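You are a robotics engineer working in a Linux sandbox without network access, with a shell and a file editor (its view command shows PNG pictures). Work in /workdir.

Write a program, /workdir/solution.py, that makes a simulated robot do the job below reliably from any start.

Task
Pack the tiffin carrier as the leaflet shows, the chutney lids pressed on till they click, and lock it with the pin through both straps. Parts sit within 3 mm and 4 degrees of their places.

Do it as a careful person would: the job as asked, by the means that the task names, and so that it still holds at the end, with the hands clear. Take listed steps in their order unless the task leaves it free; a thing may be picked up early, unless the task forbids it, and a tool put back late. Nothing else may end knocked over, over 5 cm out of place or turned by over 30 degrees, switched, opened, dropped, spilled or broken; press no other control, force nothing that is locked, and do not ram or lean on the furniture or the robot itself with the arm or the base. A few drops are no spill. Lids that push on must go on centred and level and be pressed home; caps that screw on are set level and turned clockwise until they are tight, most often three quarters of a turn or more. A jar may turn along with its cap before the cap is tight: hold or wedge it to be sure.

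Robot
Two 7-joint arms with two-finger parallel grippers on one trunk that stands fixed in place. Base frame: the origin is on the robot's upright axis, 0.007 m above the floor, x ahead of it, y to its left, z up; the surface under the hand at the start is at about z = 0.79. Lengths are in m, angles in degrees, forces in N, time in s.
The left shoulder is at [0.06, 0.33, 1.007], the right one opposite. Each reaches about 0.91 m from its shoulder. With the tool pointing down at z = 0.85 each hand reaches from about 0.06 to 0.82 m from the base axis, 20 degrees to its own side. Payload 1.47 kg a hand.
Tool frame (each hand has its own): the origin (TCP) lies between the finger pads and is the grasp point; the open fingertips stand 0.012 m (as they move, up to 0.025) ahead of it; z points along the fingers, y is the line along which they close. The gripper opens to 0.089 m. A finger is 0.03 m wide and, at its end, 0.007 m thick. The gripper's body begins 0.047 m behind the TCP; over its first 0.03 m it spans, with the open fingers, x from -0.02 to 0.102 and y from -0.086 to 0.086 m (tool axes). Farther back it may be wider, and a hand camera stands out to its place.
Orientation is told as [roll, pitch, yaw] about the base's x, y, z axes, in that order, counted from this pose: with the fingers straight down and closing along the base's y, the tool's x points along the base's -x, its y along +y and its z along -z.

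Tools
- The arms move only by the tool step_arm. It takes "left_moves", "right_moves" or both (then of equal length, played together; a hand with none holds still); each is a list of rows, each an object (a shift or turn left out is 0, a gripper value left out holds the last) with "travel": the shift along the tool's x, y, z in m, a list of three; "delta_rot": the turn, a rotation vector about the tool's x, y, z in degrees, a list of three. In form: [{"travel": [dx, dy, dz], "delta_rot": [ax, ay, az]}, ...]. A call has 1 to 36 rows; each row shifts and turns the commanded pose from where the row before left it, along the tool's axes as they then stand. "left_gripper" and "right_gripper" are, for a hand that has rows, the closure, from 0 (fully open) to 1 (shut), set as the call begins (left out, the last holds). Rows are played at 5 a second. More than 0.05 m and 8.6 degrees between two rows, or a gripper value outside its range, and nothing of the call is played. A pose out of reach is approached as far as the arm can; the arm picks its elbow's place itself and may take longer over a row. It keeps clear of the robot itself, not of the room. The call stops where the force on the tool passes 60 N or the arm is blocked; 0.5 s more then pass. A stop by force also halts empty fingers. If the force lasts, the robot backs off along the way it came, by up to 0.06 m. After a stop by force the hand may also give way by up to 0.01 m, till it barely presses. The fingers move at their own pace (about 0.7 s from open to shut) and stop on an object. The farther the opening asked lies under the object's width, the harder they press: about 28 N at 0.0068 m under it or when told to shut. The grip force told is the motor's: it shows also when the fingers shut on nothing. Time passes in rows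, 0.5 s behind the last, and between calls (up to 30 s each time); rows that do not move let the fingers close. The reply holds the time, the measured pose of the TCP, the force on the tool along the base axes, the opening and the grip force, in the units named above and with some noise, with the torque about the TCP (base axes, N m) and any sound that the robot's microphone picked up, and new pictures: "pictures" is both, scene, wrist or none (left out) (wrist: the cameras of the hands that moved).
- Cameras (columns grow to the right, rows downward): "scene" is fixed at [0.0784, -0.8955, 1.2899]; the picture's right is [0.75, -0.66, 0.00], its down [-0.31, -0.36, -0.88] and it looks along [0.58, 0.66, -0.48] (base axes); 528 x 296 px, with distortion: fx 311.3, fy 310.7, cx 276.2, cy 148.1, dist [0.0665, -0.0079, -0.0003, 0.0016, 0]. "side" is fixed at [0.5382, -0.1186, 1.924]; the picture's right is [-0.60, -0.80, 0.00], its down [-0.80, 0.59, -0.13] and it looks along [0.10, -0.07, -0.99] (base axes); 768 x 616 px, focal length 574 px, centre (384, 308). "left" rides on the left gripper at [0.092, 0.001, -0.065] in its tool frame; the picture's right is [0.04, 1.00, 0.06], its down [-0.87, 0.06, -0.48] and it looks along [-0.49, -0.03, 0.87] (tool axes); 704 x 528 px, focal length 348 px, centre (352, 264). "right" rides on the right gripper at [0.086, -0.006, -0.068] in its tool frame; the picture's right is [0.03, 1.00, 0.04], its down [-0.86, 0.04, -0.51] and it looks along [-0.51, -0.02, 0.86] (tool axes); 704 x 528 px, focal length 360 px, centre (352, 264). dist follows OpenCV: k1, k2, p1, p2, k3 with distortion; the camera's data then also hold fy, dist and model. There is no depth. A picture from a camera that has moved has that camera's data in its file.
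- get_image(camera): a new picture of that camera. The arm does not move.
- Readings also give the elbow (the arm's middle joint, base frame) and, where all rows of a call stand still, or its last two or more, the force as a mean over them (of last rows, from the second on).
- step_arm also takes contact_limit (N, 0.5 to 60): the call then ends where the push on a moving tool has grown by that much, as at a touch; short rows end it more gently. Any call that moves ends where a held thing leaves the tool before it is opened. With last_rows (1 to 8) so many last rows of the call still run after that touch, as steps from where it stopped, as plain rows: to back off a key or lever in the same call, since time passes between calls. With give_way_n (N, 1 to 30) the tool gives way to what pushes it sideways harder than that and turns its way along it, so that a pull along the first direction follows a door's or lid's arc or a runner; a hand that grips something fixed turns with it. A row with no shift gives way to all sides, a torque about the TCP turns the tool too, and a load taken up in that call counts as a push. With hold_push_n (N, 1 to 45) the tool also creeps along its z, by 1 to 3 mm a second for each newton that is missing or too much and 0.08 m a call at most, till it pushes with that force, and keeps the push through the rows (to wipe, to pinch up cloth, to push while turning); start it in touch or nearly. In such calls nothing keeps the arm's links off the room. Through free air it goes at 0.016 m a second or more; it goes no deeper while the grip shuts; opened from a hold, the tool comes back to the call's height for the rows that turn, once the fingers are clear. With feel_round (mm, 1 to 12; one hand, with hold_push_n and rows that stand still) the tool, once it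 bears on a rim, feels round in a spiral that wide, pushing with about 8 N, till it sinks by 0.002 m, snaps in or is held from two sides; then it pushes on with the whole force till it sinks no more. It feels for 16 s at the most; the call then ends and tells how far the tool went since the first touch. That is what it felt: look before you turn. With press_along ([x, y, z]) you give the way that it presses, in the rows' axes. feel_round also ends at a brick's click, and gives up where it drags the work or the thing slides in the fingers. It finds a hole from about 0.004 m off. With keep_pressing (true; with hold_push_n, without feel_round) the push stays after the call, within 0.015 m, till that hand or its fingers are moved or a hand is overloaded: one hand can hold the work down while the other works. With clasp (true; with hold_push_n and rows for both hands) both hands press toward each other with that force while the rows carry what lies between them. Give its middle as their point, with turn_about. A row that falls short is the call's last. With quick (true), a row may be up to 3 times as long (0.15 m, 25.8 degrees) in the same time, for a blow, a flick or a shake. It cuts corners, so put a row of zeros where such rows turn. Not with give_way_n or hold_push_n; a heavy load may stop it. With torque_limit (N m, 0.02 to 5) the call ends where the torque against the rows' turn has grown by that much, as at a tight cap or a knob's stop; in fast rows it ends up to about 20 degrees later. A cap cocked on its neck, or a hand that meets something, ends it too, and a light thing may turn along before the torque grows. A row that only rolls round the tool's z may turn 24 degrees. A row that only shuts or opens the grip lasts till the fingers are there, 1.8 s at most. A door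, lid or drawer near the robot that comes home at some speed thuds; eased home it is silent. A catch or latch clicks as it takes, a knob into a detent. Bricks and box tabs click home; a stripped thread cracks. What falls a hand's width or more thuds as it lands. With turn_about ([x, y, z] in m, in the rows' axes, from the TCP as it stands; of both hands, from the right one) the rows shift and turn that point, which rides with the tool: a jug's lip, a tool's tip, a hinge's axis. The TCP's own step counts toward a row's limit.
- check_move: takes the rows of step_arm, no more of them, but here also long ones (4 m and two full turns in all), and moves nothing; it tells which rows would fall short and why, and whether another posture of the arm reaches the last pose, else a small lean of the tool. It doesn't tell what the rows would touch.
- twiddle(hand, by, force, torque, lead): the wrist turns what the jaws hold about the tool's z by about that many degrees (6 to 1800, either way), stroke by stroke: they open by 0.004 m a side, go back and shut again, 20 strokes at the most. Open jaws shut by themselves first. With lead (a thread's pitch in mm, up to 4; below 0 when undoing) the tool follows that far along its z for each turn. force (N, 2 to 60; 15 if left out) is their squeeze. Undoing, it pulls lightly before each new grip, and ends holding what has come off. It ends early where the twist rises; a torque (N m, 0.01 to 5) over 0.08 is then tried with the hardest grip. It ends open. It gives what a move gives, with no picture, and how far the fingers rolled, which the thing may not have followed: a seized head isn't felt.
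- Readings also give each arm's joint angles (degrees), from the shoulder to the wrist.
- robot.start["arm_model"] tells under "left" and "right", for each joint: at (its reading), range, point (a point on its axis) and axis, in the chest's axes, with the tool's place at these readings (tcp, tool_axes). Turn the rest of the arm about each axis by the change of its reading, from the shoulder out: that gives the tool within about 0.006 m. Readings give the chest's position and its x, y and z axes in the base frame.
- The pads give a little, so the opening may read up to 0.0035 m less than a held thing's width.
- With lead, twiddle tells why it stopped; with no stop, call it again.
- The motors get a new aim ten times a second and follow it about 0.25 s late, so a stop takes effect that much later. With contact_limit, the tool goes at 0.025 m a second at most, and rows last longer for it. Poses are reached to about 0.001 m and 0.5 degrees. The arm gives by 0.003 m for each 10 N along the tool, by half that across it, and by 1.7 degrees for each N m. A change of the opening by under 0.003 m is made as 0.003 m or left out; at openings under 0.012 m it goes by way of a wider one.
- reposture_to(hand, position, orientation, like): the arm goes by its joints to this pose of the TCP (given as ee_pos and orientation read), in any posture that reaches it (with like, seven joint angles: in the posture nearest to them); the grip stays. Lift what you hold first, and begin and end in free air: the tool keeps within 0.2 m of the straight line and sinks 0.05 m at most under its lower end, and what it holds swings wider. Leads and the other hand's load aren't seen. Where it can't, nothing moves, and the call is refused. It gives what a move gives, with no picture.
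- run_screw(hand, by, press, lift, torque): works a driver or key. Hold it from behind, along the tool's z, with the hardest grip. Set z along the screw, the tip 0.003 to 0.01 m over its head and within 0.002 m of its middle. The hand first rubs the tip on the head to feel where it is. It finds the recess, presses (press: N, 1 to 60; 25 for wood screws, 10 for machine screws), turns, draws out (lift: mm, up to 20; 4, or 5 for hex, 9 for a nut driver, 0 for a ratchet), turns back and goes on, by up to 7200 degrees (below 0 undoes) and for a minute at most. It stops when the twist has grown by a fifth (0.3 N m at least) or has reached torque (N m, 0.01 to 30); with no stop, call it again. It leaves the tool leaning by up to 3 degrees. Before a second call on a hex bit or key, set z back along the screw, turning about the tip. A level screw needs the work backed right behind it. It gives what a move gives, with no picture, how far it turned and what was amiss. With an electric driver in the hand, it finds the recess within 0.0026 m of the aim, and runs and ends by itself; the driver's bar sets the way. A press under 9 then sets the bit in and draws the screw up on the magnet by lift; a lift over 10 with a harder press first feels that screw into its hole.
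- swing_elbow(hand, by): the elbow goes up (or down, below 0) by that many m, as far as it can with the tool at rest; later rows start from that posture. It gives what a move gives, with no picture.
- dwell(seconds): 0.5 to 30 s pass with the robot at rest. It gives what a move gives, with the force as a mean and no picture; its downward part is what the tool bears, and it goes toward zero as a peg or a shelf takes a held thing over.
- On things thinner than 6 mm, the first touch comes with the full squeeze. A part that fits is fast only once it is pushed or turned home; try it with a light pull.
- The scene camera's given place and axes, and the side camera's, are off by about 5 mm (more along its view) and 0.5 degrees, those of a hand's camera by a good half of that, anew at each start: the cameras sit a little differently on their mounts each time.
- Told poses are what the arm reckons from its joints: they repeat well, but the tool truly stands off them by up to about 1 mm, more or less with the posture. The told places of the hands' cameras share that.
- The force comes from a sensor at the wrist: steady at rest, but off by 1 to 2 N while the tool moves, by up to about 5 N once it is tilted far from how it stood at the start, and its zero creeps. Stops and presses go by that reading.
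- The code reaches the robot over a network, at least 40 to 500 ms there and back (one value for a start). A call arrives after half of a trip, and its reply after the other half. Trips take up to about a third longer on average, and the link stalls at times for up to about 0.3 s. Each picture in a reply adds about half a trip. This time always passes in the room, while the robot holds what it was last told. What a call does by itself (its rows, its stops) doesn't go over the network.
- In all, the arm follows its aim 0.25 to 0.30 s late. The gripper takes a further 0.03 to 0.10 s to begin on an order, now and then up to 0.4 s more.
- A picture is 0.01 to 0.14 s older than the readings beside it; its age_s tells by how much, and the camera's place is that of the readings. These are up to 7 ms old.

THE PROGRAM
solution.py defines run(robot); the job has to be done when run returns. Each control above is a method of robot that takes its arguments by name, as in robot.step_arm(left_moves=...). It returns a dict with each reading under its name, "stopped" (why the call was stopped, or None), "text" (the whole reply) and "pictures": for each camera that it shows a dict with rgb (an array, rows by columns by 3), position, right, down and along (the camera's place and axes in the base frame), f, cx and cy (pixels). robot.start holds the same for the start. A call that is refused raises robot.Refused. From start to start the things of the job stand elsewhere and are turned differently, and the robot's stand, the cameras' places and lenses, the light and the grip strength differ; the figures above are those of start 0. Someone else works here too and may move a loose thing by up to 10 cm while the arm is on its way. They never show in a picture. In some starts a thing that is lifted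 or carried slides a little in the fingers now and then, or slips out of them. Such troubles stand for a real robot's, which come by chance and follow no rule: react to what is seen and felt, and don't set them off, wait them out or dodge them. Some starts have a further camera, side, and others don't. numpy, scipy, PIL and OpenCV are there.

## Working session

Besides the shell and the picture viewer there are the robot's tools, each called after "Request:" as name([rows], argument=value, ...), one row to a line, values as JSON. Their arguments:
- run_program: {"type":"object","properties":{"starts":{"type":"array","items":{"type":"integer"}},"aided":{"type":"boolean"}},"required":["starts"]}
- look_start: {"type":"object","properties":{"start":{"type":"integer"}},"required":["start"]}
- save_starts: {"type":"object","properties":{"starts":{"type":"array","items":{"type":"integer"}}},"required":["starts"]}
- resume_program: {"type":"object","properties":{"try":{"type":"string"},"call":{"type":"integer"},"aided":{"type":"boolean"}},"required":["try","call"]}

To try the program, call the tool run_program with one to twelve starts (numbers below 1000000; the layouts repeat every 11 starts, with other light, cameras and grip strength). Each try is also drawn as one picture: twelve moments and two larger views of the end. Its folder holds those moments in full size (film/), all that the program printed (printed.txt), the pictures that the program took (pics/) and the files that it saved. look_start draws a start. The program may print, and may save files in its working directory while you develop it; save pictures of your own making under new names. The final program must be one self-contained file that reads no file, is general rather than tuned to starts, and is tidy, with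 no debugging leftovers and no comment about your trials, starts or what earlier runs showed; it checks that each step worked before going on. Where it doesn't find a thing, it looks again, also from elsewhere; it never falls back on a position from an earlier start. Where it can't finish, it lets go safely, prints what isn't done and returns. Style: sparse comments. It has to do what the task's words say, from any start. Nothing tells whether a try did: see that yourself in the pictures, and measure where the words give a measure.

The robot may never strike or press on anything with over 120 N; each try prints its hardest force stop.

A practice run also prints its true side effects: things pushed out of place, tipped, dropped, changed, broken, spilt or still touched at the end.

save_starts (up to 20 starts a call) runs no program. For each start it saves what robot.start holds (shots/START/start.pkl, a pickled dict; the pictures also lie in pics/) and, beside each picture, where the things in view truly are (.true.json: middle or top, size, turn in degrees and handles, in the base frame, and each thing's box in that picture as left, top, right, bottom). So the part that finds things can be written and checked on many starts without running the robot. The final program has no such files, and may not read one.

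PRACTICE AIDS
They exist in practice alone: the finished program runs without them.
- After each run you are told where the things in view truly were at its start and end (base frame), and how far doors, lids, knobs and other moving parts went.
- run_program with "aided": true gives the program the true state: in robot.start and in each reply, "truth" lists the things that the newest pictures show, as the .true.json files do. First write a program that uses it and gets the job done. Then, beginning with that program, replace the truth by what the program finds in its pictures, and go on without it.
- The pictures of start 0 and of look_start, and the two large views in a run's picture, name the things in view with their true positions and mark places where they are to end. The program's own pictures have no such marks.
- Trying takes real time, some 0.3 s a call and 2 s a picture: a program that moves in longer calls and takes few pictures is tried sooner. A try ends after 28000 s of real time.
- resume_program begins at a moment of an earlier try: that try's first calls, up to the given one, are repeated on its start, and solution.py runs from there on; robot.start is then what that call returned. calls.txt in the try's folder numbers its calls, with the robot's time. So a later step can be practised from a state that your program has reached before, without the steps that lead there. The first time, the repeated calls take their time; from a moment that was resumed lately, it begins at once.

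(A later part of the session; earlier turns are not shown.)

View /workdir/v/a.png

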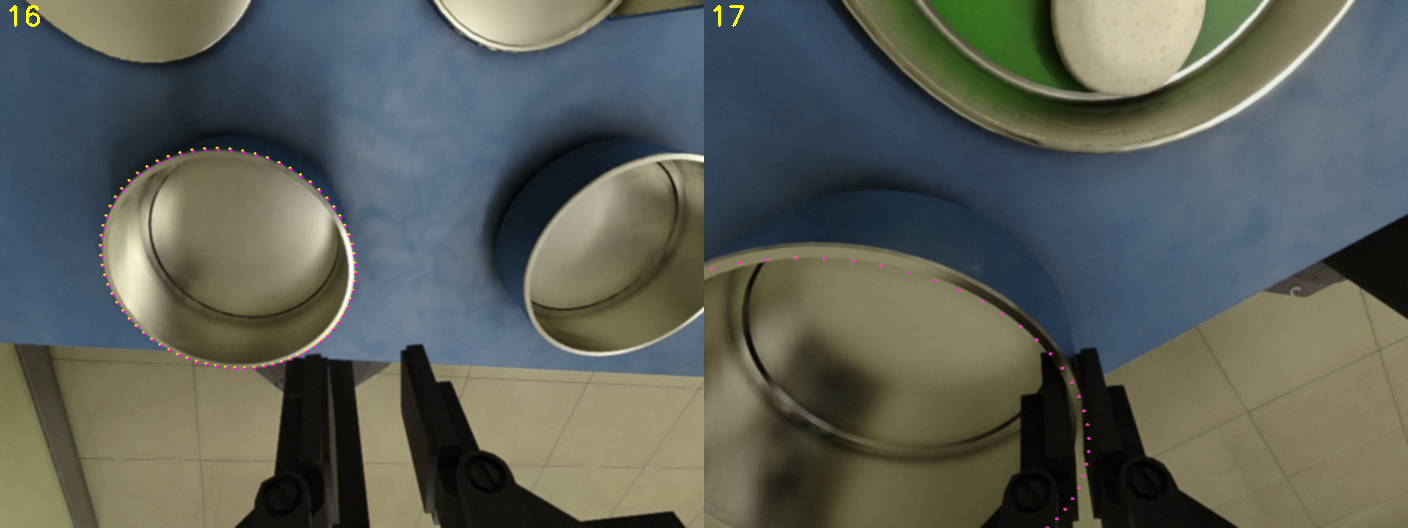

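```bash
cd /workdir && wc -l src/*.py dev/*.py && cat src/a_geom.py src/b_view.py
```

```text
    94 src/a_geom.py
   180 src/b_view.py
   240 src/c_things.py
   136 src/d_arm.py
   136 src/e_scene.py
   184 src/f_plan.py
   294 src/g_job.py
   136 dev/base0.py
    85 dev/base1.py
    50 dev/common.py
    23 dev/dbg.py
    41 dev/dbg2.py
    28 dev/e1.py
    48 dev/e2.py
    54 dev/e3.py
    28 dev/e4.py
    12 dev/e5.py
    13 dev/e6.py
    24 dev/f.py
     5 dev/m.py
     9 dev/mont.py
    13 dev/t_cal.py
    16 dev/t_dish.py
    18 dev/t_fr.py
    10 dev/t_hand.py
    29 dev/t_plan.py
    20 dev/t_prof.py
    10 dev/t_rings.py
    22 dev/t_scene.py
    13 dev/t_view.py
    16 dev/util.py
    11 dev/vis0.py
  1998 total
"""Packs and locks a tiffin carrier with two arms, guided by the hand cameras and by touch."""
import collections
import copy
import functools
import itertools
import math

import cv2
import numpy as np
from scipy import ndimage
from scipy.spatial.transform import Rotation

MM = 0.001
X, Y, UP = np.eye(3)
FLAT = np.array([1.0, 1.0, 0.0])
DOWN = np.diag([-1.0, 1.0, -1.0])
OPEN = 0.0889


def norm(v):
    return np.linalg.norm(v, axis=-1)


def unit(v):
    return v / np.maximum(norm(v), 1e-12)[..., None]


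def turn(vector):
    return Rotation.from_rotvec(np.array(vector, float), degrees=True).as_matrix()


def turn_of(R):
    return Rotation.from_matrix(R).as_rotvec(degrees=True)


def heading(angle):
    a = np.radians(angle)
    return np.stack([np.cos(a), np.sin(a), 0 * a], -1)


def bearing(v):
    return math.degrees(math.atan2(v[1], v[0]))


def wrap(angle, period=360):
    return (angle + period / 2) % period - period / 2


def swing(a, b):
    """The shortest rotation vector that takes direction a to direction b."""
    axis = np.cross(a, b)
    return unit(axis) * math.degrees(math.atan2(norm(axis), a @ b))


def hand_axes(facing, lean=0.0, side=0.0):
    """Tool axes with the camera toward `facing`; a lean swings the fingertips that way."""
    return turn(UP * (facing + 180)) @ DOWN @ turn(X * side) @ turn(Y * lean)


def tip_length(width):
    """How far the fingertips stand ahead of the TCP."""
    return math.sqrt(0.055 ** 2 - (width / 2 - 0.009) ** 2) - 0.030


def finger_boxes(width):
    """The fingers as (low corner, high corner) boxes in the tool frame."""
    steps = [(15, 7, 0, 38), (8, 13, 7, 44), (13, 13, 38, 70), (9, 44, 69, 95)]
    steps += [(9, up - 27, up, up + 5) for up in range(44, 69, 5)]
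    boxes = []
    for half, thick, near, far in steps:
        for side in (-1, 1):
            ys = sorted((side * width / 2, side * (width / 2 + thick * MM)))
            tip = tip_length(width)
            boxes.append(np.array([[-half * MM, ys[0], tip - far * MM], [half * MM, ys[1], tip - near * MM]]))
    return boxes


def corners(box):
    return np.array(list(itertools.product(*np.transpose(box))))


@functools.lru_cache(maxsize=None)
def hand_points(width_mm, spacing):
    """Points on the hand in the tool frame, and the least gap that each must keep."""
    body = [((-25, -50, -77), (25, 50, -47)), ((62, -32, -110), (118, 32, -48)), ((-38, -52, -150), (38, 52, -77)),
            ((-55, -20, -125), (75, 20, -82)), ((-45, -45, -290), (45, 45, -150))]
    points, gaps = [], []
    for k, box in enumerate(finger_boxes(width_mm * MM) + list(np.array(body) * MM)):
        step = spacing * (1 if k < 19 else 2)
        grid = np.meshgrid(*(np.linspace(a, b, 2 + int((b - a) / step)) for a, b in box.T))
        cloud = np.stack(grid, -1).reshape(-1, 3)
        points.append(cloud[((cloud == box[0])[:, :2].any(1)) | (cloud == box[1]).any(1)])
        gaps.append(np.full(len(points[-1]), 0.5 * MM if k < 4 else 2.5 * MM))
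    return np.concatenate(points), np.concatenate(gaps)


def warmth(rgb):
    return np.log((rgb[..., 0] + 8) / (rgb[..., 2] + 8))


def redness(rgb):
    return np.clip(np.log((rgb[..., 0] + 8) / (rgb[..., 1] + 8)) * 2.5 - 0.6, 0, 1)


def greenness(rgb):
    over_blue = np.log((rgb[..., 1] + 8) / (rgb[..., 2] + 8))
    over_red = np.log((rgb[..., 1] + 8) / (rgb[..., 0] + 8))
    return np.clip(np.minimum(over_blue * 3 - 0.7, over_red * 8 + 1), 0, 1)


def sample(image, uv):
    flat = uv.reshape(-1, uv.shape[-2], 2).astype(np.float32)
    out = cv2.remap(image, flat[..., 0], flat[..., 1], cv2.INTER_LINEAR)
    return out.reshape(uv.shape[:-1] + image.shape[2:])


class Lens:
    """What is learnt about one hand camera: its mounting error and how the table looks in it."""

    def __init__(self):
        self.error = np.zeros(6)
        self.table, self.light = -0.4, 105.0

    def learn_table(self, views):
        pixels = np.concatenate([v.rgb[::6, ::6].reshape(-1, 3) for v in views])
        bluish = (pixels[:, 2] > pixels[:, 0] + 6) & (pixels[:, 2] > 55) & (pixels[:, 0] < 150)
        if bluish.any():
            self.table, self.light = float(np.median(warmth(pixels[bluish]))), float(np.median(pixels[bluish, 2]))

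    def solid(self, rgb):
        """1 where a colour is not the table's, its shadow's or its mirror image's."""
        return np.clip((warmth(rgb) - self.table - 0.14) / 0.22, 0, 1)

    def dark(self, rgb):
        return np.clip((0.68 - np.maximum(rgb[..., 1], rgb[..., 2]) / self.light) / 0.25, 0, 1)


class View:
    def __init__(self, picture, lens, p, R, width):
        rgb = picture['rgb']
        self.f = picture['f']
        self.centre = np.array([picture['cx'], picture['cy']]) - 0.5
        if 'dist' in picture:
            K = np.array([[self.f, 0, self.centre[0]], [0, self.f, self.centre[1]], [0, 0, 1]])
            told = K + np.diag([0, picture['fy'] - self.f, 0])
            rgb = cv2.undistort(rgb, told, np.array(picture['dist'], float), None, K)
        self.rgb = cv2.GaussianBlur(rgb.astype(np.float32), (0, 0), 0.7)
        self.told_eye = np.array(picture['position'], float)
        self.told_axes = np.array([picture['right'], picture['down'], picture['along']], float).T
        self.lens, self.p, self.R, self.width = lens, p, R, width
        self.refresh()

    def refresh(self):
        self.eye = self.told_eye + self.told_axes @ self.lens.error[:3]
        self.axes = self.told_axes @ turn(np.degrees(self.lens.error[3:]))
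        self.clear = np.zeros(self.rgb.shape[:2], np.float32)
        self.clear[2:-2, 2:-2] = 1
        for box in finger_boxes(self.width):
            self.paint(self.clear, corners(box) @ self.R.T + self.p, 0, 6 if self.lens.error.any() else 22)

    def project(self, points):
        local = (points - self.eye) @ self.axes
        return self.centre + self.f * local[..., :2] / np.maximum(local[..., 2:], 0.01)

    def ray(self, uv):
        uv = (np.asarray(uv, float) - self.centre) / self.f
        return np.concatenate([uv, np.ones_like(uv[..., :1])], -1) @ self.axes.T

    def lift(self, point, z):
        """Where the sight line through a point passes the height z."""
        return self.eye + (point - self.eye) * (z - self.eye[2]) / (point[..., 2:] - self.eye[2])

    def paint(self, image, points, value, grow=0):
        hull = cv2.convexHull(np.clip(self.project(points), -9000, 9000).round().astype(np.int32))
        cv2.fillConvexPoly(image, hull, value)
        if grow:
            cv2.polylines(image, [hull], True, value, 2 * grow)

    def hide(self, thing):
        self.paint(self.clear, thing.outline_points(), 0, 4)

    def cue(self, name):
        """The colour mix that falls across such an edge, and the test for its inner side."""
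        return {
            'solid': ((1, 0, -math.exp(self.lens.table - 0.1)), self.lens.solid),
            'red': ((1, -1.1, 0), redness),
            'green': ((0, 1, -1.1), greenness),
            'dark': ((-0.33, -0.33, -0.33), self.lens.dark),
            'on leaf': ((0, -0.25, 1), lambda rgb: (1 - greenness(rgb)) * (1 - self.lens.dark(rgb))),
        }[name]

    def differ(self, inner, outer, cue):
        a, b = sample(self.rgb, inner), sample(self.rgb, outer)
        if cue == 'any':
            return np.clip((norm(a - b) - 4) / 25, 0, 1)
        inside = self.cue(cue)[1]
        return inside(a) - inside(b)

    def edges(self, uv, normal, reach, cue):
        """Along each normal, the offset of the best edge within reach and how good it is."""
        t = np.arange(-math.ceil(reach) - 4, math.ceil(reach) + 4.1, 0.5)
        rgb = sample(self.rgb, uv[:, None] + t[:, None] * normal[:, None])
        fall = -ndimage.gaussian_filter1d(rgb, 1.6, axis=1, order=1) * 2
        if cue == 'any':
            strength, quality = norm(fall) / 1.7, 1.0
        else:
            mix, inside = self.cue(cue)
            strength, level = fall @ np.array(mix), inside(rgb)
            quality = np.clip(np.maximum(np.roll(level, 3, 1), np.roll(level, 6, 1)) - np.roll(level, -7, 1), 0, 1)
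        before, after = np.roll(strength, 1, 1), np.roll(strength, -1, 1)
        peak = (strength > before) & (strength >= after) & (strength > 0.6) & (abs(t) <= reach)
        score = peak * quality * strength / (abs(strength) + (6 if cue == 'any' else 1.5))
        at = np.arange(len(uv)), np.argmax(score * np.exp(-0.6 * (t / reach) ** 2), 1)
        bend = np.minimum(before[at] - 2 * strength[at] + after[at], -1e-6)
        return t[at[1]] + np.clip(0.25 * (before[at] - after[at]) / bend, -0.5, 0.5), score[at]


class Grid:
    """A map of the space in front of the robot; rows run along x."""

    def __init__(self, cell, low=(0.2, -0.95), high=(1.2, 0.95)):
        self.cell, self.low = cell, np.array(low)
        self.xy = np.stack(np.meshgrid(*(np.arange(a, b, cell) for a, b in zip(low, high)), indexing='ij'), -1)

    def points(self, z):
        return np.concatenate([self.xy, np.full(self.xy.shape[:2] + (1,), z)], -1)

    def read(self, image, points):
        index = np.clip(np.round((points[..., :2] - self.low) / self.cell), 0, np.array(image.shape) - 1).astype(int)
        return image[index[..., 0], index[..., 1]]


def disc_peaks(views, cue, radii, z, grid, least):
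    """Level discs at height z in the views taken together, as (centre, radius, score), best first."""
    maps = np.zeros((3,) + grid.xy.shape[:2], np.float32)
    for view in views:
        uv = view.project(grid.points(z))
        level = cv2.GaussianBlur(sample(view.cue(cue)[1](view.rgb), uv), (0, 0), 0.9)
        seen = cv2.erode((sample(view.clear, uv) > 0.99).astype(np.float32), np.ones((3, 3)))
        maps += np.array([*np.gradient(level), np.ones_like(seen)]) * seen
    scores = []
    for r in np.array(radii) / grid.cell:
        dx, dy = np.mgrid[-int(r + 3):int(r + 4), -int(r + 3):int(r + 4)]
        ring = np.clip(1.3 - abs(np.hypot(dx, dy) - r), 0, 1)
        gx, gy, seen = (cv2.filter2D(m, -1, ring * k / ring.sum()) for m, k in zip(maps, (dx / r, dy / r, 1)))
        scores.append(-(gx + gy) / np.maximum(seen, 0.7) / 0.29)
    best, which = np.max(scores, 0), np.argmax(scores, 0)
    peaks = np.argwhere((best > least) & (best == cv2.dilate(best, np.ones((15, 15)))))
    return sorted(((np.r_[grid.xy[i, j], z], radii[which[i, j]], best[i, j]) for i, j in peaks), key=lambda d: -d[2])


def rings_in(views, radii, z):
    """Level rings that several views agree on, as (centre, radius, support), best first."""
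    found = [disc_peaks([v], 'solid', radii, z, Grid(2.5 * MM), 0.5) for v in views]
    guesses = []
    for a, b in itertools.combinations(range(len(views)), 2):
        for (ca, _, _), (cb, _, _) in itertools.product(found[a], found[b]):
            drift = views[a].lift(ca, z + 1) - views[b].lift(cb, z + 1) - (ca - cb)
            rise = -(ca - cb) @ drift / max(drift @ drift, 1e-9)
            if norm(drift) < 0.2 or abs(rise) > 0.25 or norm(ca - cb + rise * drift) > 0.02:
                continue
            centre = (views[a].lift(ca, z + rise) + views[b].lift(cb, z + rise)) / 2
            same = [((k, i), r * (1 - rise / (v.eye[2] - z)), score) for k, v in enumerate(views)
                    for i, (c, r, score) in enumerate(found[k]) if norm(v.lift(c, z + rise) - centre) < 0.012]
            radius = np.median([r for _, r, _ in same])
            same = [m for m in same if abs(m[1] - radius) < 1.5 * MM + 0.03 * radius]
            if len(same) > 1:
                guesses.append((sum(m[2] for m in same), centre, radius, {m[0] for m in same}))
    rings, used = [], set()
    for support, centre, radius, members in sorted(guesses, key=lambda g: -g[0]):
        if not members & used and all(norm(centre - c) > 0.02 for c, _, _ in rings):
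            used |= members
            rings.append((centre, radius, support))
    return rings
```

```bash
cd /workdir && cat src/c_things.py
```

```text
# Outlines of the round parts: (radius, height) in mm at scale 1.
PROFILE = {
    'ring': [(59, 0)],
    'tin': [(59.45, 44.3)],
    'lid': [(59.45, 5)],
    'frame': [(59.15, 7.2)],
    'pot': [(20.9, 23.9)],
    'cap': [(24.4, 0.7), (24.6, 8), (24.35, 10.1)],
    'dish': [(81.7, 17.8)],
    'idli': [(20.5, 4.2), (22, 9.3), (21.85, 12.1), (20.5, 13.8)],
}
STRAP_IN, STRAP_OUT, STRAP_HALF, STRAP_TOP = 61, 64, 11.5, 110.5
HOLE_HEIGHT, HOLE_HALF = 98, 5
HANDLE_HEIGHT = 39.5
PIN_HEAD, PIN_TIP = 13, 158
LEAF = 3.7
# The room that they take: rings (inner radius, outer radius, top) and boxes (from x, to x, half width, top).
RINGS = {
    'tin': [(56, 59, 44.5), (51, 59, 7.5)],
    'lid': [(-59, 59, 6), (-35, 35, 10)],
    'frame': [(-59, 59, 7.2)],
    'pot': [(-21.5, 21.5, 24)],
    'cap': [(-25, 25, 10.7)],
    'dish': [(66.5, 82, 7), (69.5, 82, 11), (72.5, 82, 19.3)],
    'idli': [(-22, 22, 15), (-17, 17, 19.7)],
}
BOXES = {
    'lid': [(-35, 35, 7, 46)],
    'frame': [(STRAP_IN, STRAP_OUT, STRAP_HALF, STRAP_TOP), (-STRAP_OUT, -STRAP_IN, STRAP_HALF, STRAP_TOP)],
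    'pin': [(-PIN_TIP, 0, 3.5, 3.5), (-PIN_HEAD, PIN_HEAD, 7, 7)],
}


def lathe_outline(profile, eye, count=72):
    """The silhouette of a turned shape as points, tangents and outward directions."""
    out = heading(np.arange(count) * 360 / count)
    r, z = np.transpose(profile)
    spread = (r - (out @ eye)[:, None]) / np.maximum(eye[2] - z, 1)
    k = spread.argmax(1)
    return out * r[k, None] + UP * z[k, None], np.cross(UP, out), out


def line_outline(a, b, out, count):
    points = a + (b - a) * ((np.arange(count) + 0.5) / count)[:, None]
    return points, np.tile(b - a, (count, 1)), np.tile(out, (count, 1))


def rod_outlines(a, b, radius, eye, count):
    out = unit(np.cross(b - a, eye - a))
    return [line_outline(a + k * radius * out, b + k * radius * out, k * out, count) for k in (-1, 1)]


def box_outlines(box, eye, spacing):
    """The edges of an upright box that are seen against the background, its foot left out."""
    lines = []
    for axis, i, j in itertools.product(range(3), (0, 1), (0, 1)):
        u, v = (axis + 1) % 3, (axis + 2) % 3
        ends, out = np.array(box, float), np.zeros(3)
        ends[:, u], ends[:, v], out[u], out[v] = box[i][u], box[j][v], 2 * i - 1, 2 * j - 1
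        facing = (eye - ends[0]) * out > 0
        if facing[u] != facing[v] and out[2] >= 0:
            lines.append(line_outline(*ends, out, 1 + int(norm(ends[1] - ends[0]) / spacing)))
    return lines


def strap_outlines(side, low, eye):
    faces = sorted((side * STRAP_IN, side * STRAP_OUT))
    lines = box_outlines([[faces[0], -STRAP_HALF, low], [faces[1], STRAP_HALF, STRAP_TOP]], eye, 3)
    hole = np.array([min(faces, key=lambda x: abs(x - eye[0])), 0, HOLE_HEIGHT])
    if abs(unit(eye - hole)[0]) > 0.3:
        for out in (Y, UP, -Y, -UP):
            along = np.cross(X, out)
            lines.append(line_outline(hole + HOLE_HALF * (out - along), hole + HOLE_HALF * (out + along), out, 4))
    return lines


def hull_of(kind):
    """Points all round a part, in its own axes."""
    points = [heading(np.arange(0, 360, 15)) * r + UP * z for _, r, top in RINGS.get(kind, []) for z in (0, top)]
    for a, b, half, top in BOXES.get(kind, []):
        low = -top if kind == 'pin' else 0
        points.append(list(itertools.product(np.linspace(a, b, 2 + (b - a) // 15), (-half, half), (low, top / 2, top))))
    return np.concatenate(points + [np.zeros((1, 3))])


def outside(a, b):
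    return np.hypot(np.maximum(a, 0), np.maximum(b, 0)) + np.minimum(np.maximum(a, b), 0)


def joined(lines):
    return [np.concatenate(part) for part in zip(*lines)]


class Thing:
    """A part with its pose: p is the middle of its foot."""

    def __init__(self, kind, p, scale, yaw=0.0, cue='solid'):
        self.kind, self.p, self.scale, self.cue = kind, np.array(p, float), scale, cue
        self.R = turn(UP * yaw)
        self.filled, self.packed = 0.0, False
        self.hull = hull_of(kind) * scale * MM

    @property
    def yaw(self):
        return bearing(self.R[:, 0])

    def world(self, points):
        return self.p + np.asarray(points, float) @ self.R.T * self.scale * MM

    def local(self, points):
        return (points - self.p) @ self.R / (self.scale * MM)

    def outline_points(self):
        return self.hull @ self.R.T + self.p

    def distance(self, points):
        """From points to the thing, taken as solid all the way down."""
        x, y, z = np.moveaxis(self.local(points), -1, 0)
        r = np.hypot(x, y)
        pieces = [(np.maximum(a - r, r - b), z - top) for a, b, top in RINGS.get(self.kind, [])]
        pieces += [(outside(np.maximum(a - x, x - b), abs(y) - half), z - top) for a, b, half, top in BOXES.get(self.kind, [])]
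        return np.min([outside(*piece) for piece in pieces], 0) * self.scale * MM

    def footprint_distance(self, points):
        if self.kind == 'pin':
            return self.distance(points)
        return norm((points - self.p) * FLAT) - norm(self.hull * FLAT).max()

    def outlines(self, view):
        eye = self.local(view.eye)
        if self.kind == 'pin':
            head = rod_outlines(-X * PIN_HEAD, X * PIN_HEAD, 6.5, eye, 14)
            head += [line_outline(k * X * PIN_HEAD + z - 2 * Y, k * X * PIN_HEAD + z + 2 * Y, k * X, 5)
                     for k in (1,) for z in [UP * 6 * np.sign(PIN_HEAD - k * eye[0])]]
            return [(joined(head), 'dark'), (joined(rod_outlines(-X * 18, X * (12 - PIN_TIP), 3.2, eye, 40)), self.cue)]
        parts = [(lathe_outline(PROFILE[self.kind], eye), self.cue)]
        if self.kind == 'lid':
            ends = [UP * HANDLE_HEIGHT + k * X * 19 for k in (-1, 1)]
            parts.append((joined(rod_outlines(*ends, 6.5, eye, 14)), 'dark'))
        if self.kind == 'frame':
            straps = [line for side in (-1, 1) for line in strap_outlines(side, max(25, self.filled + 2), eye)]
            parts = parts * (not self.filled) + [(joined(straps), 'any')]
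        return parts

    def traced(self, view):
        """Each outline as points, their normals in the picture, the px per m across them, and its cue."""
        for (points, tangent, out), cue in self.outlines(view):
            points = self.world(points)
            across = unit(np.cross(tangent @ self.R.T, points - view.eye))
            across *= np.sign(np.sum(across * (out @ self.R.T), 1))[:, None]
            normal = across @ view.axes[:, :2]
            gain = view.f / np.maximum((points - view.eye) @ view.axes[:, 2], 0.01) / np.maximum(norm(normal), 0.01)
            yield points, unit(normal), across * gain[:, None], cue

    def contrast(self, views, shifts=np.zeros((1, 3)), which=slice(None)):
        """How well the outlines match the views with the thing shifted by each of these."""
        total, count = 0.0, 0.0
        for view in views:
            for points, normal, gain, cue in list(self.traced(view))[which]:
                uv, gap = view.project(points + shifts[:, None]), normal * np.maximum(1.8, 1.3 * MM * norm(gain))[:, None]
                seen = sample(view.clear, uv) > 0.99
                total, count = total + np.sum(seen * view.differ(uv - gap, uv + gap, cue), 1), count + seen.sum(1)
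        return total / np.maximum(count, 35)

    def seek(self, views, span):
        """Jumps to the best match within `span` mm, sideways."""
        shifts = Grid(1.5 * MM, [-span * MM] * 2, [span * MM] * 2).points(0).reshape(-1, 3)
        self.p = self.p + shifts[np.argmax(self.contrast(views, shifts) - 3 * norm(shifts))]

    def spin(self, views, yaws):
        """Takes the turn at which its handle, straps or shaft match best; returns the match."""
        scores = []
        for yaw in yaws:
            self.R = turn(UP * yaw)
            scores.append(self.contrast(views, which=slice(-1, None))[0])
        self.R = turn(UP * yaws[np.argmax(scores)])
        return max(scores)

    def measure(self, view, reach):
        """Outline points in view, px per m across the outline, px to the edge found, its quality."""
        rows = [np.zeros((0, 8))]
        for points, normal, gain, cue in self.traced(view):
            uv = view.project(points)
            seen = sample(view.clear, uv) > 0.99
            if seen.any():
                span = max(2.0, reach * np.median(norm(gain[seen])))
                rows.append(np.c_[(points[seen], gain[seen]) + view.edges(uv[seen], normal[seen], span, cue)])
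        rows = np.concatenate(rows)
        return rows[:, :3], rows[:, 3:6], rows[:, 6], rows[:, 7]

    def fit(self, views, reach, shift=(20, 20, 0), twist=(0, 0, 0)):
        """Fits the pose to the views, within `shift` mm and `twist` degrees; returns the share of outline found."""
        sigma = np.r_[np.multiply(shift, MM), np.radians(twist)] / 2
        p, R = self.p, self.R
        for span in np.r_[np.geomspace(reach, 1.2, 5), 1.2]:
            points, gain, offset, quality = map(np.concatenate, zip(*(self.measure(v, span * MM) for v in views)))
            if len(points) < 15:
                return 0.0
            pull = np.r_[p - self.p, np.radians(turn_of(R @ self.R.T))]
            step = robust_solve(np.c_[gain, np.cross(points - self.p, gain)], offset, quality, sigma, pull,
                                0.7 + span * MM * np.median(norm(gain)) / 3)
            self.p, self.R = self.p + step[:3], turn(np.degrees(step[3:])) @ self.R
        return float(np.mean((quality > 0.25) & (abs(offset) < 1 + 0.4 * MM * norm(gain))))


def robust_solve(J, offset, quality, sigma, pull, tolerance):
    """Least squares with outliers damped; the prior draws the answer to `pull` within `sigma`."""
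    x = np.zeros(len(sigma))
    A = J * sigma
    for width in np.geomspace(max(tolerance, 1.5 * np.median(abs(offset))), tolerance, 6):
        w = quality / (1 + ((offset - A @ x) / width) ** 2) ** 2
        x = np.linalg.solve(A.T @ (A * w[:, None]) + np.eye(len(x)), A.T @ (w * offset) + pull / np.maximum(sigma, 1e-12))
    return x * sigma


def calibrate(views, rings):
    """Adjusts the rings and the cameras' mounting errors till all the views agree."""
    lenses = list({id(v.lens): v.lens for v in views}.values())
    base = 6 * len(lenses)
    sigma = np.r_[np.tile([3 * MM] * 3 + [0.005] * 3, len(lenses)) / 4, np.tile([0.02, 0.02, 0.02, 0.2], len(rings))]
    for reach in (14, 9, 5, 3, 2):
        rows = []
        for view, (k, ring) in itertools.product(views, enumerate(rings)):
            points, gain, offset, quality = ring.measure(view, reach * MM)
            J, i = np.zeros((len(points), len(sigma))), 6 * lenses.index(view.lens)
            J[:, i:i + 6] = -np.c_[gain @ view.axes, np.cross(points - view.eye, gain) @ view.axes]
            J[:, base + 4 * k:base + 4 * k + 4] = np.c_[gain, np.sum(gain * (points - ring.p), 1) / ring.scale]
            rows.append(np.c_[J, offset, quality])
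        rows = np.concatenate(rows)
        pull = np.r_[-np.concatenate([lens.error for lens in lenses]), np.zeros(4 * len(rings))]
        step = robust_solve(rows[:, :-2], rows[:, -2], rows[:, -1], sigma, pull, 0.7 + reach / 4)
        for i, lens in enumerate(lenses):
            lens.error += step[6 * i:6 * i + 6]
        for ring, change in zip(rings, step[base:].reshape(-1, 4)):
            ring.p, ring.scale = ring.p + change[:3], ring.scale + change[3]
        for view in views:
            view.refresh()
    return np.average(np.minimum(abs(rows[:, -2]), 2), weights=rows[:, -1])
```

```bash
cd /workdir && cat src/d_arm.py src/f_plan.py
```

```text
class Snag(Exception):
    """A step did not go as planned; it may be tried again after a fresh look."""


def facing_and_tilt(R):
    tilt = swing(-UP, R[:, 2])
    return bearing(turn(-tilt) @ R[:, 0]), tilt


class Arm:
    def __init__(self, robot, readings, name):
        self.robot, self.readings, self.name = robot, readings, name
        self.side = 1 if name == 'left' else -1
        self.shoulder = np.array(readings['chest position']) + [0.06, 0.33 * self.side, 0]
        self.lens = Lens()
        self.load = None
        self.heard = ''
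        self.view = None

    @property
    def p(self):
        return np.array(self.readings[self.name + '_ee_pos'], float)

    @property
    def R(self):
        return Rotation.from_euler('xyz', self.readings[self.name + '_orientation'], degrees=True).as_matrix() @ DOWN

    @property
    def width(self):
        return self.readings[self.name + '_gripper_width']

    @property
    def squeeze(self):
        return self.readings[self.name + '_grasp_force']

    @property
    def force(self):
        return np.array(self.readings.get(self.name + '_mean force') or self.readings[self.name + '_wrist_force'], float)

    def slack(self, p, R):
        """How far a pose lies inside the arm's reach."""
        wrist = p - 0.247 * R[:, 2] - self.shoulder
        along = wrist @ R[:, 2]
        return 0.649 - np.hypot(along, np.sqrt(np.maximum(norm(wrist) ** 2 - along ** 2, 0)) - 0.076)

    def azimuth(self, p, R):
        return bearing(p - 0.247 * R[:, 2] - self.shoulder)

    def twist(self, p, R):
        """The turn of the last joint from its middle; it cannot pass 180."""
        return wrap(facing_and_tilt(R)[0] - self.azimuth(p, R))

    def within_reach(self, p, R):
        for _ in range(40):
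            short = 0.008 - self.slack(p, R)
            if short < 0.5 * MM:
                break
            p = p - short * heading(self.azimuth(p, R))
        return p

    def line(self, start, goal, step=0.04, angle=8.0):
        """Poses along a straight line, turning the way that the last joint allows."""
        (a, b), tilts = ([self.azimuth(*e) + self.twist(*e) for e in (start, goal)],
                         [facing_and_tilt(e[1])[1] for e in (start, goal)])
        sweep = 1.1 * abs(b - a) + norm(tilts[1] - tilts[0])
        count = max(1, math.ceil(norm(goal[0] - start[0]) / step), math.ceil(sweep / angle))
        return [(start[0] + (goal[0] - start[0]) * f, turn(tilts[0] + (tilts[1] - tilts[0]) * f) @ hand_axes(a + (b - a) * f))
                for f in np.arange(1, count + 1) / count]

    def note(self, reply):
        self.readings.pop(self.name + '_mean force', None)
        self.readings.update(reply)
        self.heard += str(reply.get('heard') or '')
        if self.load:
            self.load.p, self.load.R = self.p + self.R @ self.hold[0], self.R @ self.hold[1]

    def take(self, thing):
        """From now on the thing rides with the tool, as it stands now."""
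        self.load, self.hold = thing, (self.R.T @ (thing.p - self.p), self.R.T @ thing.R)

    def play(self, poses, width=None, rest=0, **options):
        """Moves through the poses; returns why it stopped early, or None."""
        p, R, rows = self.p, self.R, []
        for p1, R1 in poses:
            count = max(1, math.ceil(norm(p1 - p) / 0.049), math.ceil(norm(turn_of(R.T @ R1)) / 8.5))
            shift, spin = (p1 - p) / count, turn_of(R.T @ R1) / count
            for _ in range(count):
                rows.append({'travel': (R.T @ shift).tolist(), 'delta_rot': spin.tolist()})
                p, R = p + shift, R @ turn(spin)
        rows += [{'travel': [0, 0, 0]}] * rest
        if width is not None:
            options[self.name + '_gripper'] = float(np.clip(1 - width / OPEN, 0, 1))
        for first in range(0, len(rows), 36):
            reply = self.robot.step_arm(**{self.name + '_moves': rows[first:first + 36]}, **options)
            self.note(reply)
            if reply['stopped']:
                return reply['stopped']
        return None

    def go(self, p, R=None, step=0.04, **options):
        return self.play(self.line((self.p, self.R), (p, self.R if R is None else R), step), **options)

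    def grip(self, width):
        self.play([], width, rest=1)

    def look(self):
        picture = self.robot.get_image(camera=self.name)['pictures'][self.name]
        self.view = View(picture, self.lens, self.p, self.R, self.width)
        return self.view

    def chain(self, angles):
        """The tool's pose and the joints' points and axes at these joint angles."""
        model, chest = self.robot.start['arm_model'][self.name], self.robot.start['chest position']
        R, shift, points, axes = np.array(self.robot.start['chest axes'], float).T, np.array(chest, float), [], []
        for point, axis, change in zip(np.array(model['point']), unit(np.array(model['axis'])), angles - model['at']):
            points.append(R @ point + shift)
            axes.append(R @ axis)
            R = R @ turn(axis * change)
            shift = points[-1] - R @ point
        return R @ model['tcp'] + shift, R @ np.transpose(model['tool_axes']), np.array(points), np.array(axes)

    def unwind(self, p, R):
        """Goes to a pose with the elbow up and the last joint near its middle."""
        angles = np.array([0, 0, 0, 90, 0, 70, 0.0])
        angles[0] = self.azimuth(p, R) * np.sign(self.chain(angles)[3][0, 2])
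        for _ in range(80):
            p1, R1, points, axes = self.chain(angles)
            J = np.vstack([np.cross(axes, p1 - points).T, 0.3 * axes.T])
            miss = np.r_[p - p1, 0.3 * np.radians(turn_of(R @ R1.T))]
            change = np.degrees(J.T @ np.linalg.solve(J @ J.T + 1e-4 * np.eye(6), miss))
            angles += change / max(1, abs(change).max() / 10)
        orientation = Rotation.from_matrix(R @ DOWN).as_euler('xyz', degrees=True)
        self.note(self.robot.reposture_to(hand=self.name, position=p.tolist(), orientation=orientation.tolist(),
                                          like=angles.tolist()))


Grasp = collections.namedtuple('Grasp', 'p R width cost')
# Per kind, in mm: how much wider than the thing the fingers stand when they come, and when they leave.
SPARE = {'tin': (18, 12), 'frame': (20, 14), 'lid': (24, 16), 'pin': (20, 14), 'pot': (12, 5), 'cap': (12, 5), 'idli': (7, 4)}


def grasps_of(thing):
    """Ways to hold a thing, as tool poses in its axes."""
    mm, kind = thing.scale * MM, thing.kind
    width = {'tin': 3 * mm + 2 * MM, 'frame': 3 * mm, 'lid': 13 * mm, 'pin': 12.5 * mm,
             'pot': 43 * mm, 'cap': 49.5 * mm, 'idli': 43.7 * mm}[kind]
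    if kind == 'tin':
        ways = [(0, 0, 0, Y * k * (57.5 * mm - 0.8 * MM) + UP * (44.5 * mm - 11 * MM), 11) for k in (-1, 1)]
    elif kind == 'frame':
        ways = [(facing, 0, 0, X * k * 62.5 * mm + UP * (STRAP_TOP * mm - 16 * MM), 16) for k in (-1, 1) for facing in (-90, 90)]
    elif kind == 'lid':
        ways = [(0, side, 0, UP * HANDLE_HEIGHT * mm, 12) for side in (0, -12, 12, -24, 24, -36, 36)]
    elif kind == 'pin':
        ways = [(facing, side, 0, X * max(2 * MM, 17 * MM - PIN_HEAD * mm), None)
                for facing in (180, 0) for side in (0, -10, 10, -20, 20, -30, 30)]
    else:
        shifts = (0, -3, 3, -6, 6, -9, 9) if kind == 'idli' else (0, -6, 6)
        ways = [(0, 0, shift, UP * {'pot': 20, 'cap': 7, 'idli': 10.5}[kind] * mm, None) for shift in shifts]
    grasps = []
    for (facing, side, shift, centre, depth), lean in itertools.product(ways, (0, 7, 14, 21, 29, 37, 45, -7, -14, -21, -29, -37)):
        R = hand_axes(facing, lean, side)
        centre = centre + R[:, 0] * shift * MM
        if depth is None:
            lowest = {'pot': 8 * MM, 'cap': 2 * MM, 'idli': 2.5 * MM, 'pin': 1.8 * MM - 6 * mm}[kind]
            corner = 15 * MM * abs(R[2, 0]) + (width / 2 + 7 * MM) * abs(R[2, 1])
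            depth = (centre[2] - corner - lowest) / -R[2, 2] / MM
        if depth > (-2.5 if kind == 'pin' else 1):
            cost = (abs(lean) + 1.5 * abs(side)) / 45 + abs(shift) / 25
            grasps.append(Grasp(centre + R[:, 2] * (depth * MM - tip_length(width)), R, width, cost))
    return sorted(grasps, key=lambda g: g.cost)


def alike(kind, p, R):
    """The poses that are as good as this one, the part being symmetric."""
    step = {'lid': 180, 'frame': 360, 'pin': 360}.get(kind, 10)
    return [(p, R @ turn(UP * yaw)) for yaw in range(0, 360, step)]


class Planner:
    def __init__(self, scene):
        self.scene = scene

    def gap(self, p, R, width, ignore=(), spacing=7 * MM):
        points, least = hand_points(round(width / MM), spacing)
        points = points @ R.T + p
        above = points[least > MM, 2].min() - self.scene.z - 5 * MM
        return min(above, np.min(self.scene.clearance(points, ignore) - least))

    def best_pose(self, arm, thing, grasp, poses, spare, rise, floor=-math.inf):
        """Of these poses of the thing, the one that suits the arm and the grasp best, and its merit up to 2."""
        options = []
        for pose in poses:
            p, R = pose[0] + pose[1] @ grasp.p, pose[1] @ grasp.R
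            slack = min(arm.slack(p, R), arm.slack(p + UP * rise, R))
            if slack > 8 * MM and abs(arm.twist(p, R)) < 158:
                options.append((min(slack / 0.05, 1) - max(0, abs(arm.twist(p, R)) - 60) / 400, p, R, pose))
        best = floor, None
        for ease, p, R, pose in sorted(options, key=lambda o: -o[0]):
            if ease + 1 <= best[0]:
                break
            gap = self.gap(p, R, grasp.width + spare * MM, [thing])
            merit = ease + 1 - 3 * math.exp(-max(gap, 0) / (3 * MM))
            if gap > 0 and merit > best[0]:
                best = merit, pose
        return best

    def choose(self, arms, thing, goals, rise):
        """The arm, grasp and the thing's poses for taking it to one of the goals, or None."""
        best, plan = -math.inf, None
        come, leave = SPARE[thing.kind]
        starts, tall = alike(thing.kind, thing.p, thing.R), min(thing.hull[:, 2].max(), 0.035) + 0.01
        for grasp, arm in itertools.product(grasps_of(thing), arms):
            need = best + grasp.cost + 0.02
            there, start = self.best_pose(arm, thing, grasp, starts, leave if thing.packed else come, tall, need - 2)
            if start:
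                here, goal = self.best_pose(arm, thing, grasp, goals, leave, rise, need - there)
                if goal:
                    best, plan = there + here - grasp.cost, (arm, grasp, start, goal)
        return plan

    def route(self, arm, p, R, width):
        """Poses from where the arm is to a goal, as low as keeps the hand and its load clear."""
        body = hand_points(round(max(width, arm.width) / MM), 14 * MM)[0]
        if arm.load:
            body = np.r_[body, (arm.load.outline_points() - arm.p) @ arm.R]
        start, goal = (arm.p, arm.R), (p, R)

        def margin(stops):
            poses = [start] + [q for a, b in zip(stops, stops[1:]) for q in arm.line(a, b, 0.015, 6)]
            clouds = np.array([body @ R1.T + arm.within_reach(p1, R1) for p1, R1 in poses])
            gaps = self.scene.clearance(clouds, [arm.load]).min(1)
            way = np.r_[0, np.cumsum(norm(np.diff(clouds, axis=0) * FLAT).mean(1))]
            return np.min(gaps - np.minimum(0.022, np.minimum(gaps[0] + way / 2, gaps[-1] + (way[-1] - way) / 2)))

        best = -math.inf, None
        low = max(arm.p[2], p[2])
        for back, z in itertools.product((0, 0.1, 0.2), np.arange(low, max(low, self.scene.z + 0.42) + 0.01, 0.025)):
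            over = [(arm.within_reach(q * FLAT + UP * z, Q), Q) for q, Q in (start, goal)]
            aside = [(q - heading(arm.azimuth(q, Q)) * min(back, norm((q - arm.shoulder) * FLAT) - 0.36), Q) for q, Q in over]
            stops = [start, over[0]] + aside * (back > 0) + [over[1], goal]
            found = margin(stops)
            if found > best[0] + MM:
                best = found, stops
            if best[0] > -2 * MM:
                break
        if best[0] < -0.024:
            raise Snag('the way is not clear')
        pace = (0.03, 7) if arm.load else (0.045, 8.3)
        poses = []
        for a, b in zip(best[1], best[1][1:]):
            if norm(a[0] - b[0]) > 0.1 * MM or not np.allclose(a[1], b[1]):
                leg = [(arm.within_reach(*q), q[1]) for q in arm.line(a, b, *pace)]
                poses += leg + leg[-1:]
        return poses + [goal]

    def viewpoint(self, arm, points, axes, direction, distance, keep_from=None):
        """A tool pose, with one of these axes, from which the camera sees the points along about that direction."""
        last = copy.copy(arm.view)
        last.width = arm.width
        last.refresh()
        carried = (arm.load.outline_points() - arm.p) @ arm.R if arm.load else np.zeros((1, 3))
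        last.paint(last.clear, carried @ last.R.T + last.p, 0, 5)
        clear = cv2.blur(last.clear, (41, 41), borderType=cv2.BORDER_CONSTANT) ** 2
        pixels = np.array(list(itertools.product(np.linspace(0.18, 0.82, 7), np.linspace(0.15, 0.75, 6)))) * clear.shape[::-1]
        rays = np.tile(unit(last.ray(pixels)) @ last.R, (3, 1))
        far = np.repeat([1, 1.25, 1.6], len(pixels))
        options = []
        for R in axes:
            ps = points.mean(0) - ((last.eye - last.p) @ last.R + rays * far[:, None] * distance) @ R.T
            seen = sample(clear, last.project((points - ps[:, None]) @ R @ last.R.T + last.p)).mean(1)
            merit = (5 * seen - 1.5 * norm(rays @ R.T - direction) - 0.8 * far - 1.5 * norm(ps - arm.p)
                     - norm(turn_of(R @ arm.R.T)) / 200)
            options += [(m, p, R) for m, p, slack in zip(merit, ps, arm.slack(ps, R)) if slack > 0.012]
        for _, p, R in sorted(options, key=lambda o: -o[0]):
            cloud = np.r_[hand_points(round(arm.width / MM), 14 * MM)[0], carried] @ R.T + p
            if (abs(arm.twist(p, R)) < 162 and cloud[:, 2].min() > self.scene.z + 0.02
                    and self.scene.clearance(cloud, [arm.load]).min() > 0.018
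                    and (keep_from is None or norm(cloud[::3, None] - keep_from[::3]).min() > 0.05)):
                return p, R
        raise Snag('there is no place to look from')

    def free_spots(self, arms, thing, avoid=None):
        """Handy places on the table to put a thing down, away from the point `avoid`."""
        scene, radius = self.scene, norm(thing.hull * FLAT).max()
        cells = scene.grid.points(scene.z + 2 * MM)
        room = np.minimum(scene.inland, scene.room[0])
        for other in scene.things:
            if other is not thing:
                room = np.minimum(room, other.footprint_distance(cells))
        if avoid is not None:
            room = np.minimum(room, norm((cells - avoid) * FLAT) - STRAP_OUT * scene.scale * MM - 0.01)
        far = np.min([np.maximum(norm((cells - a.shoulder) * FLAT), 0.6) + max(0, norm((thing.p - a.shoulder) * FLAT) - 0.74)
                      for a in arms], 0)
        cost = np.where(room > radius + 0.012, far + 0.15 * norm(cells - thing.p) - np.minimum(room - radius, 0.035), np.inf)
        spots = []
        while len(spots) < 3 and np.isfinite(cost.min()):
            spots.append(cells[np.unravel_index(cost.argmin(), cost.shape)] * FLAT + UP * scene.z)
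            cost[norm(cells - spots[-1]) < 0.1] = np.inf
        return spots

    def work_site(self, arms, frame):
        """Where the frame should stand for both hands to reach it, its turn there, and what is in the way."""
        scene, radius = self.scene, STRAP_OUT * self.scene.scale * MM
        cells = scene.grid.points(scene.z)
        fixed = np.min([scene.room[0]] + [dish.footprint_distance(cells) for dish in scene.all('dish')], 0)
        loose = [t for t in scene.things if t.kind not in ('frame', 'dish') and not t.packed]
        blocks = np.array([t.footprint_distance(cells) < radius + 0.016 for t in loose])
        far = np.max([norm((cells - a.shoulder) * FLAT) for a in arms], 0)
        cost = (np.maximum(far - 0.57, 0) / 0.07) ** 2 + blocks.sum(0) + np.maximum(0.16 - scene.room[9], 0) / 0.04
        cost += np.maximum(radius + 0.035 - scene.inland, 0) / 0.03
        cost[(scene.inland < radius + 0.012) | (fixed < radius + 0.015)] = np.inf
        at = np.unravel_index(cost.argmin(), cost.shape)

        def pin_room(yaw):
            lane = cells[at] + (np.linspace(0, 240, 20)[:, None] * heading(yaw) + UP * HOLE_HEIGHT) * scene.scale * MM
            return min(scene.clearance(lane, scene.things).min(), 0.08) - abs(yaw + 90) / 3000

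        return cells[at], max(range(-130, -49, 10), key=pin_room), [t for t, b in zip(loose, blocks) if b[at]]
```

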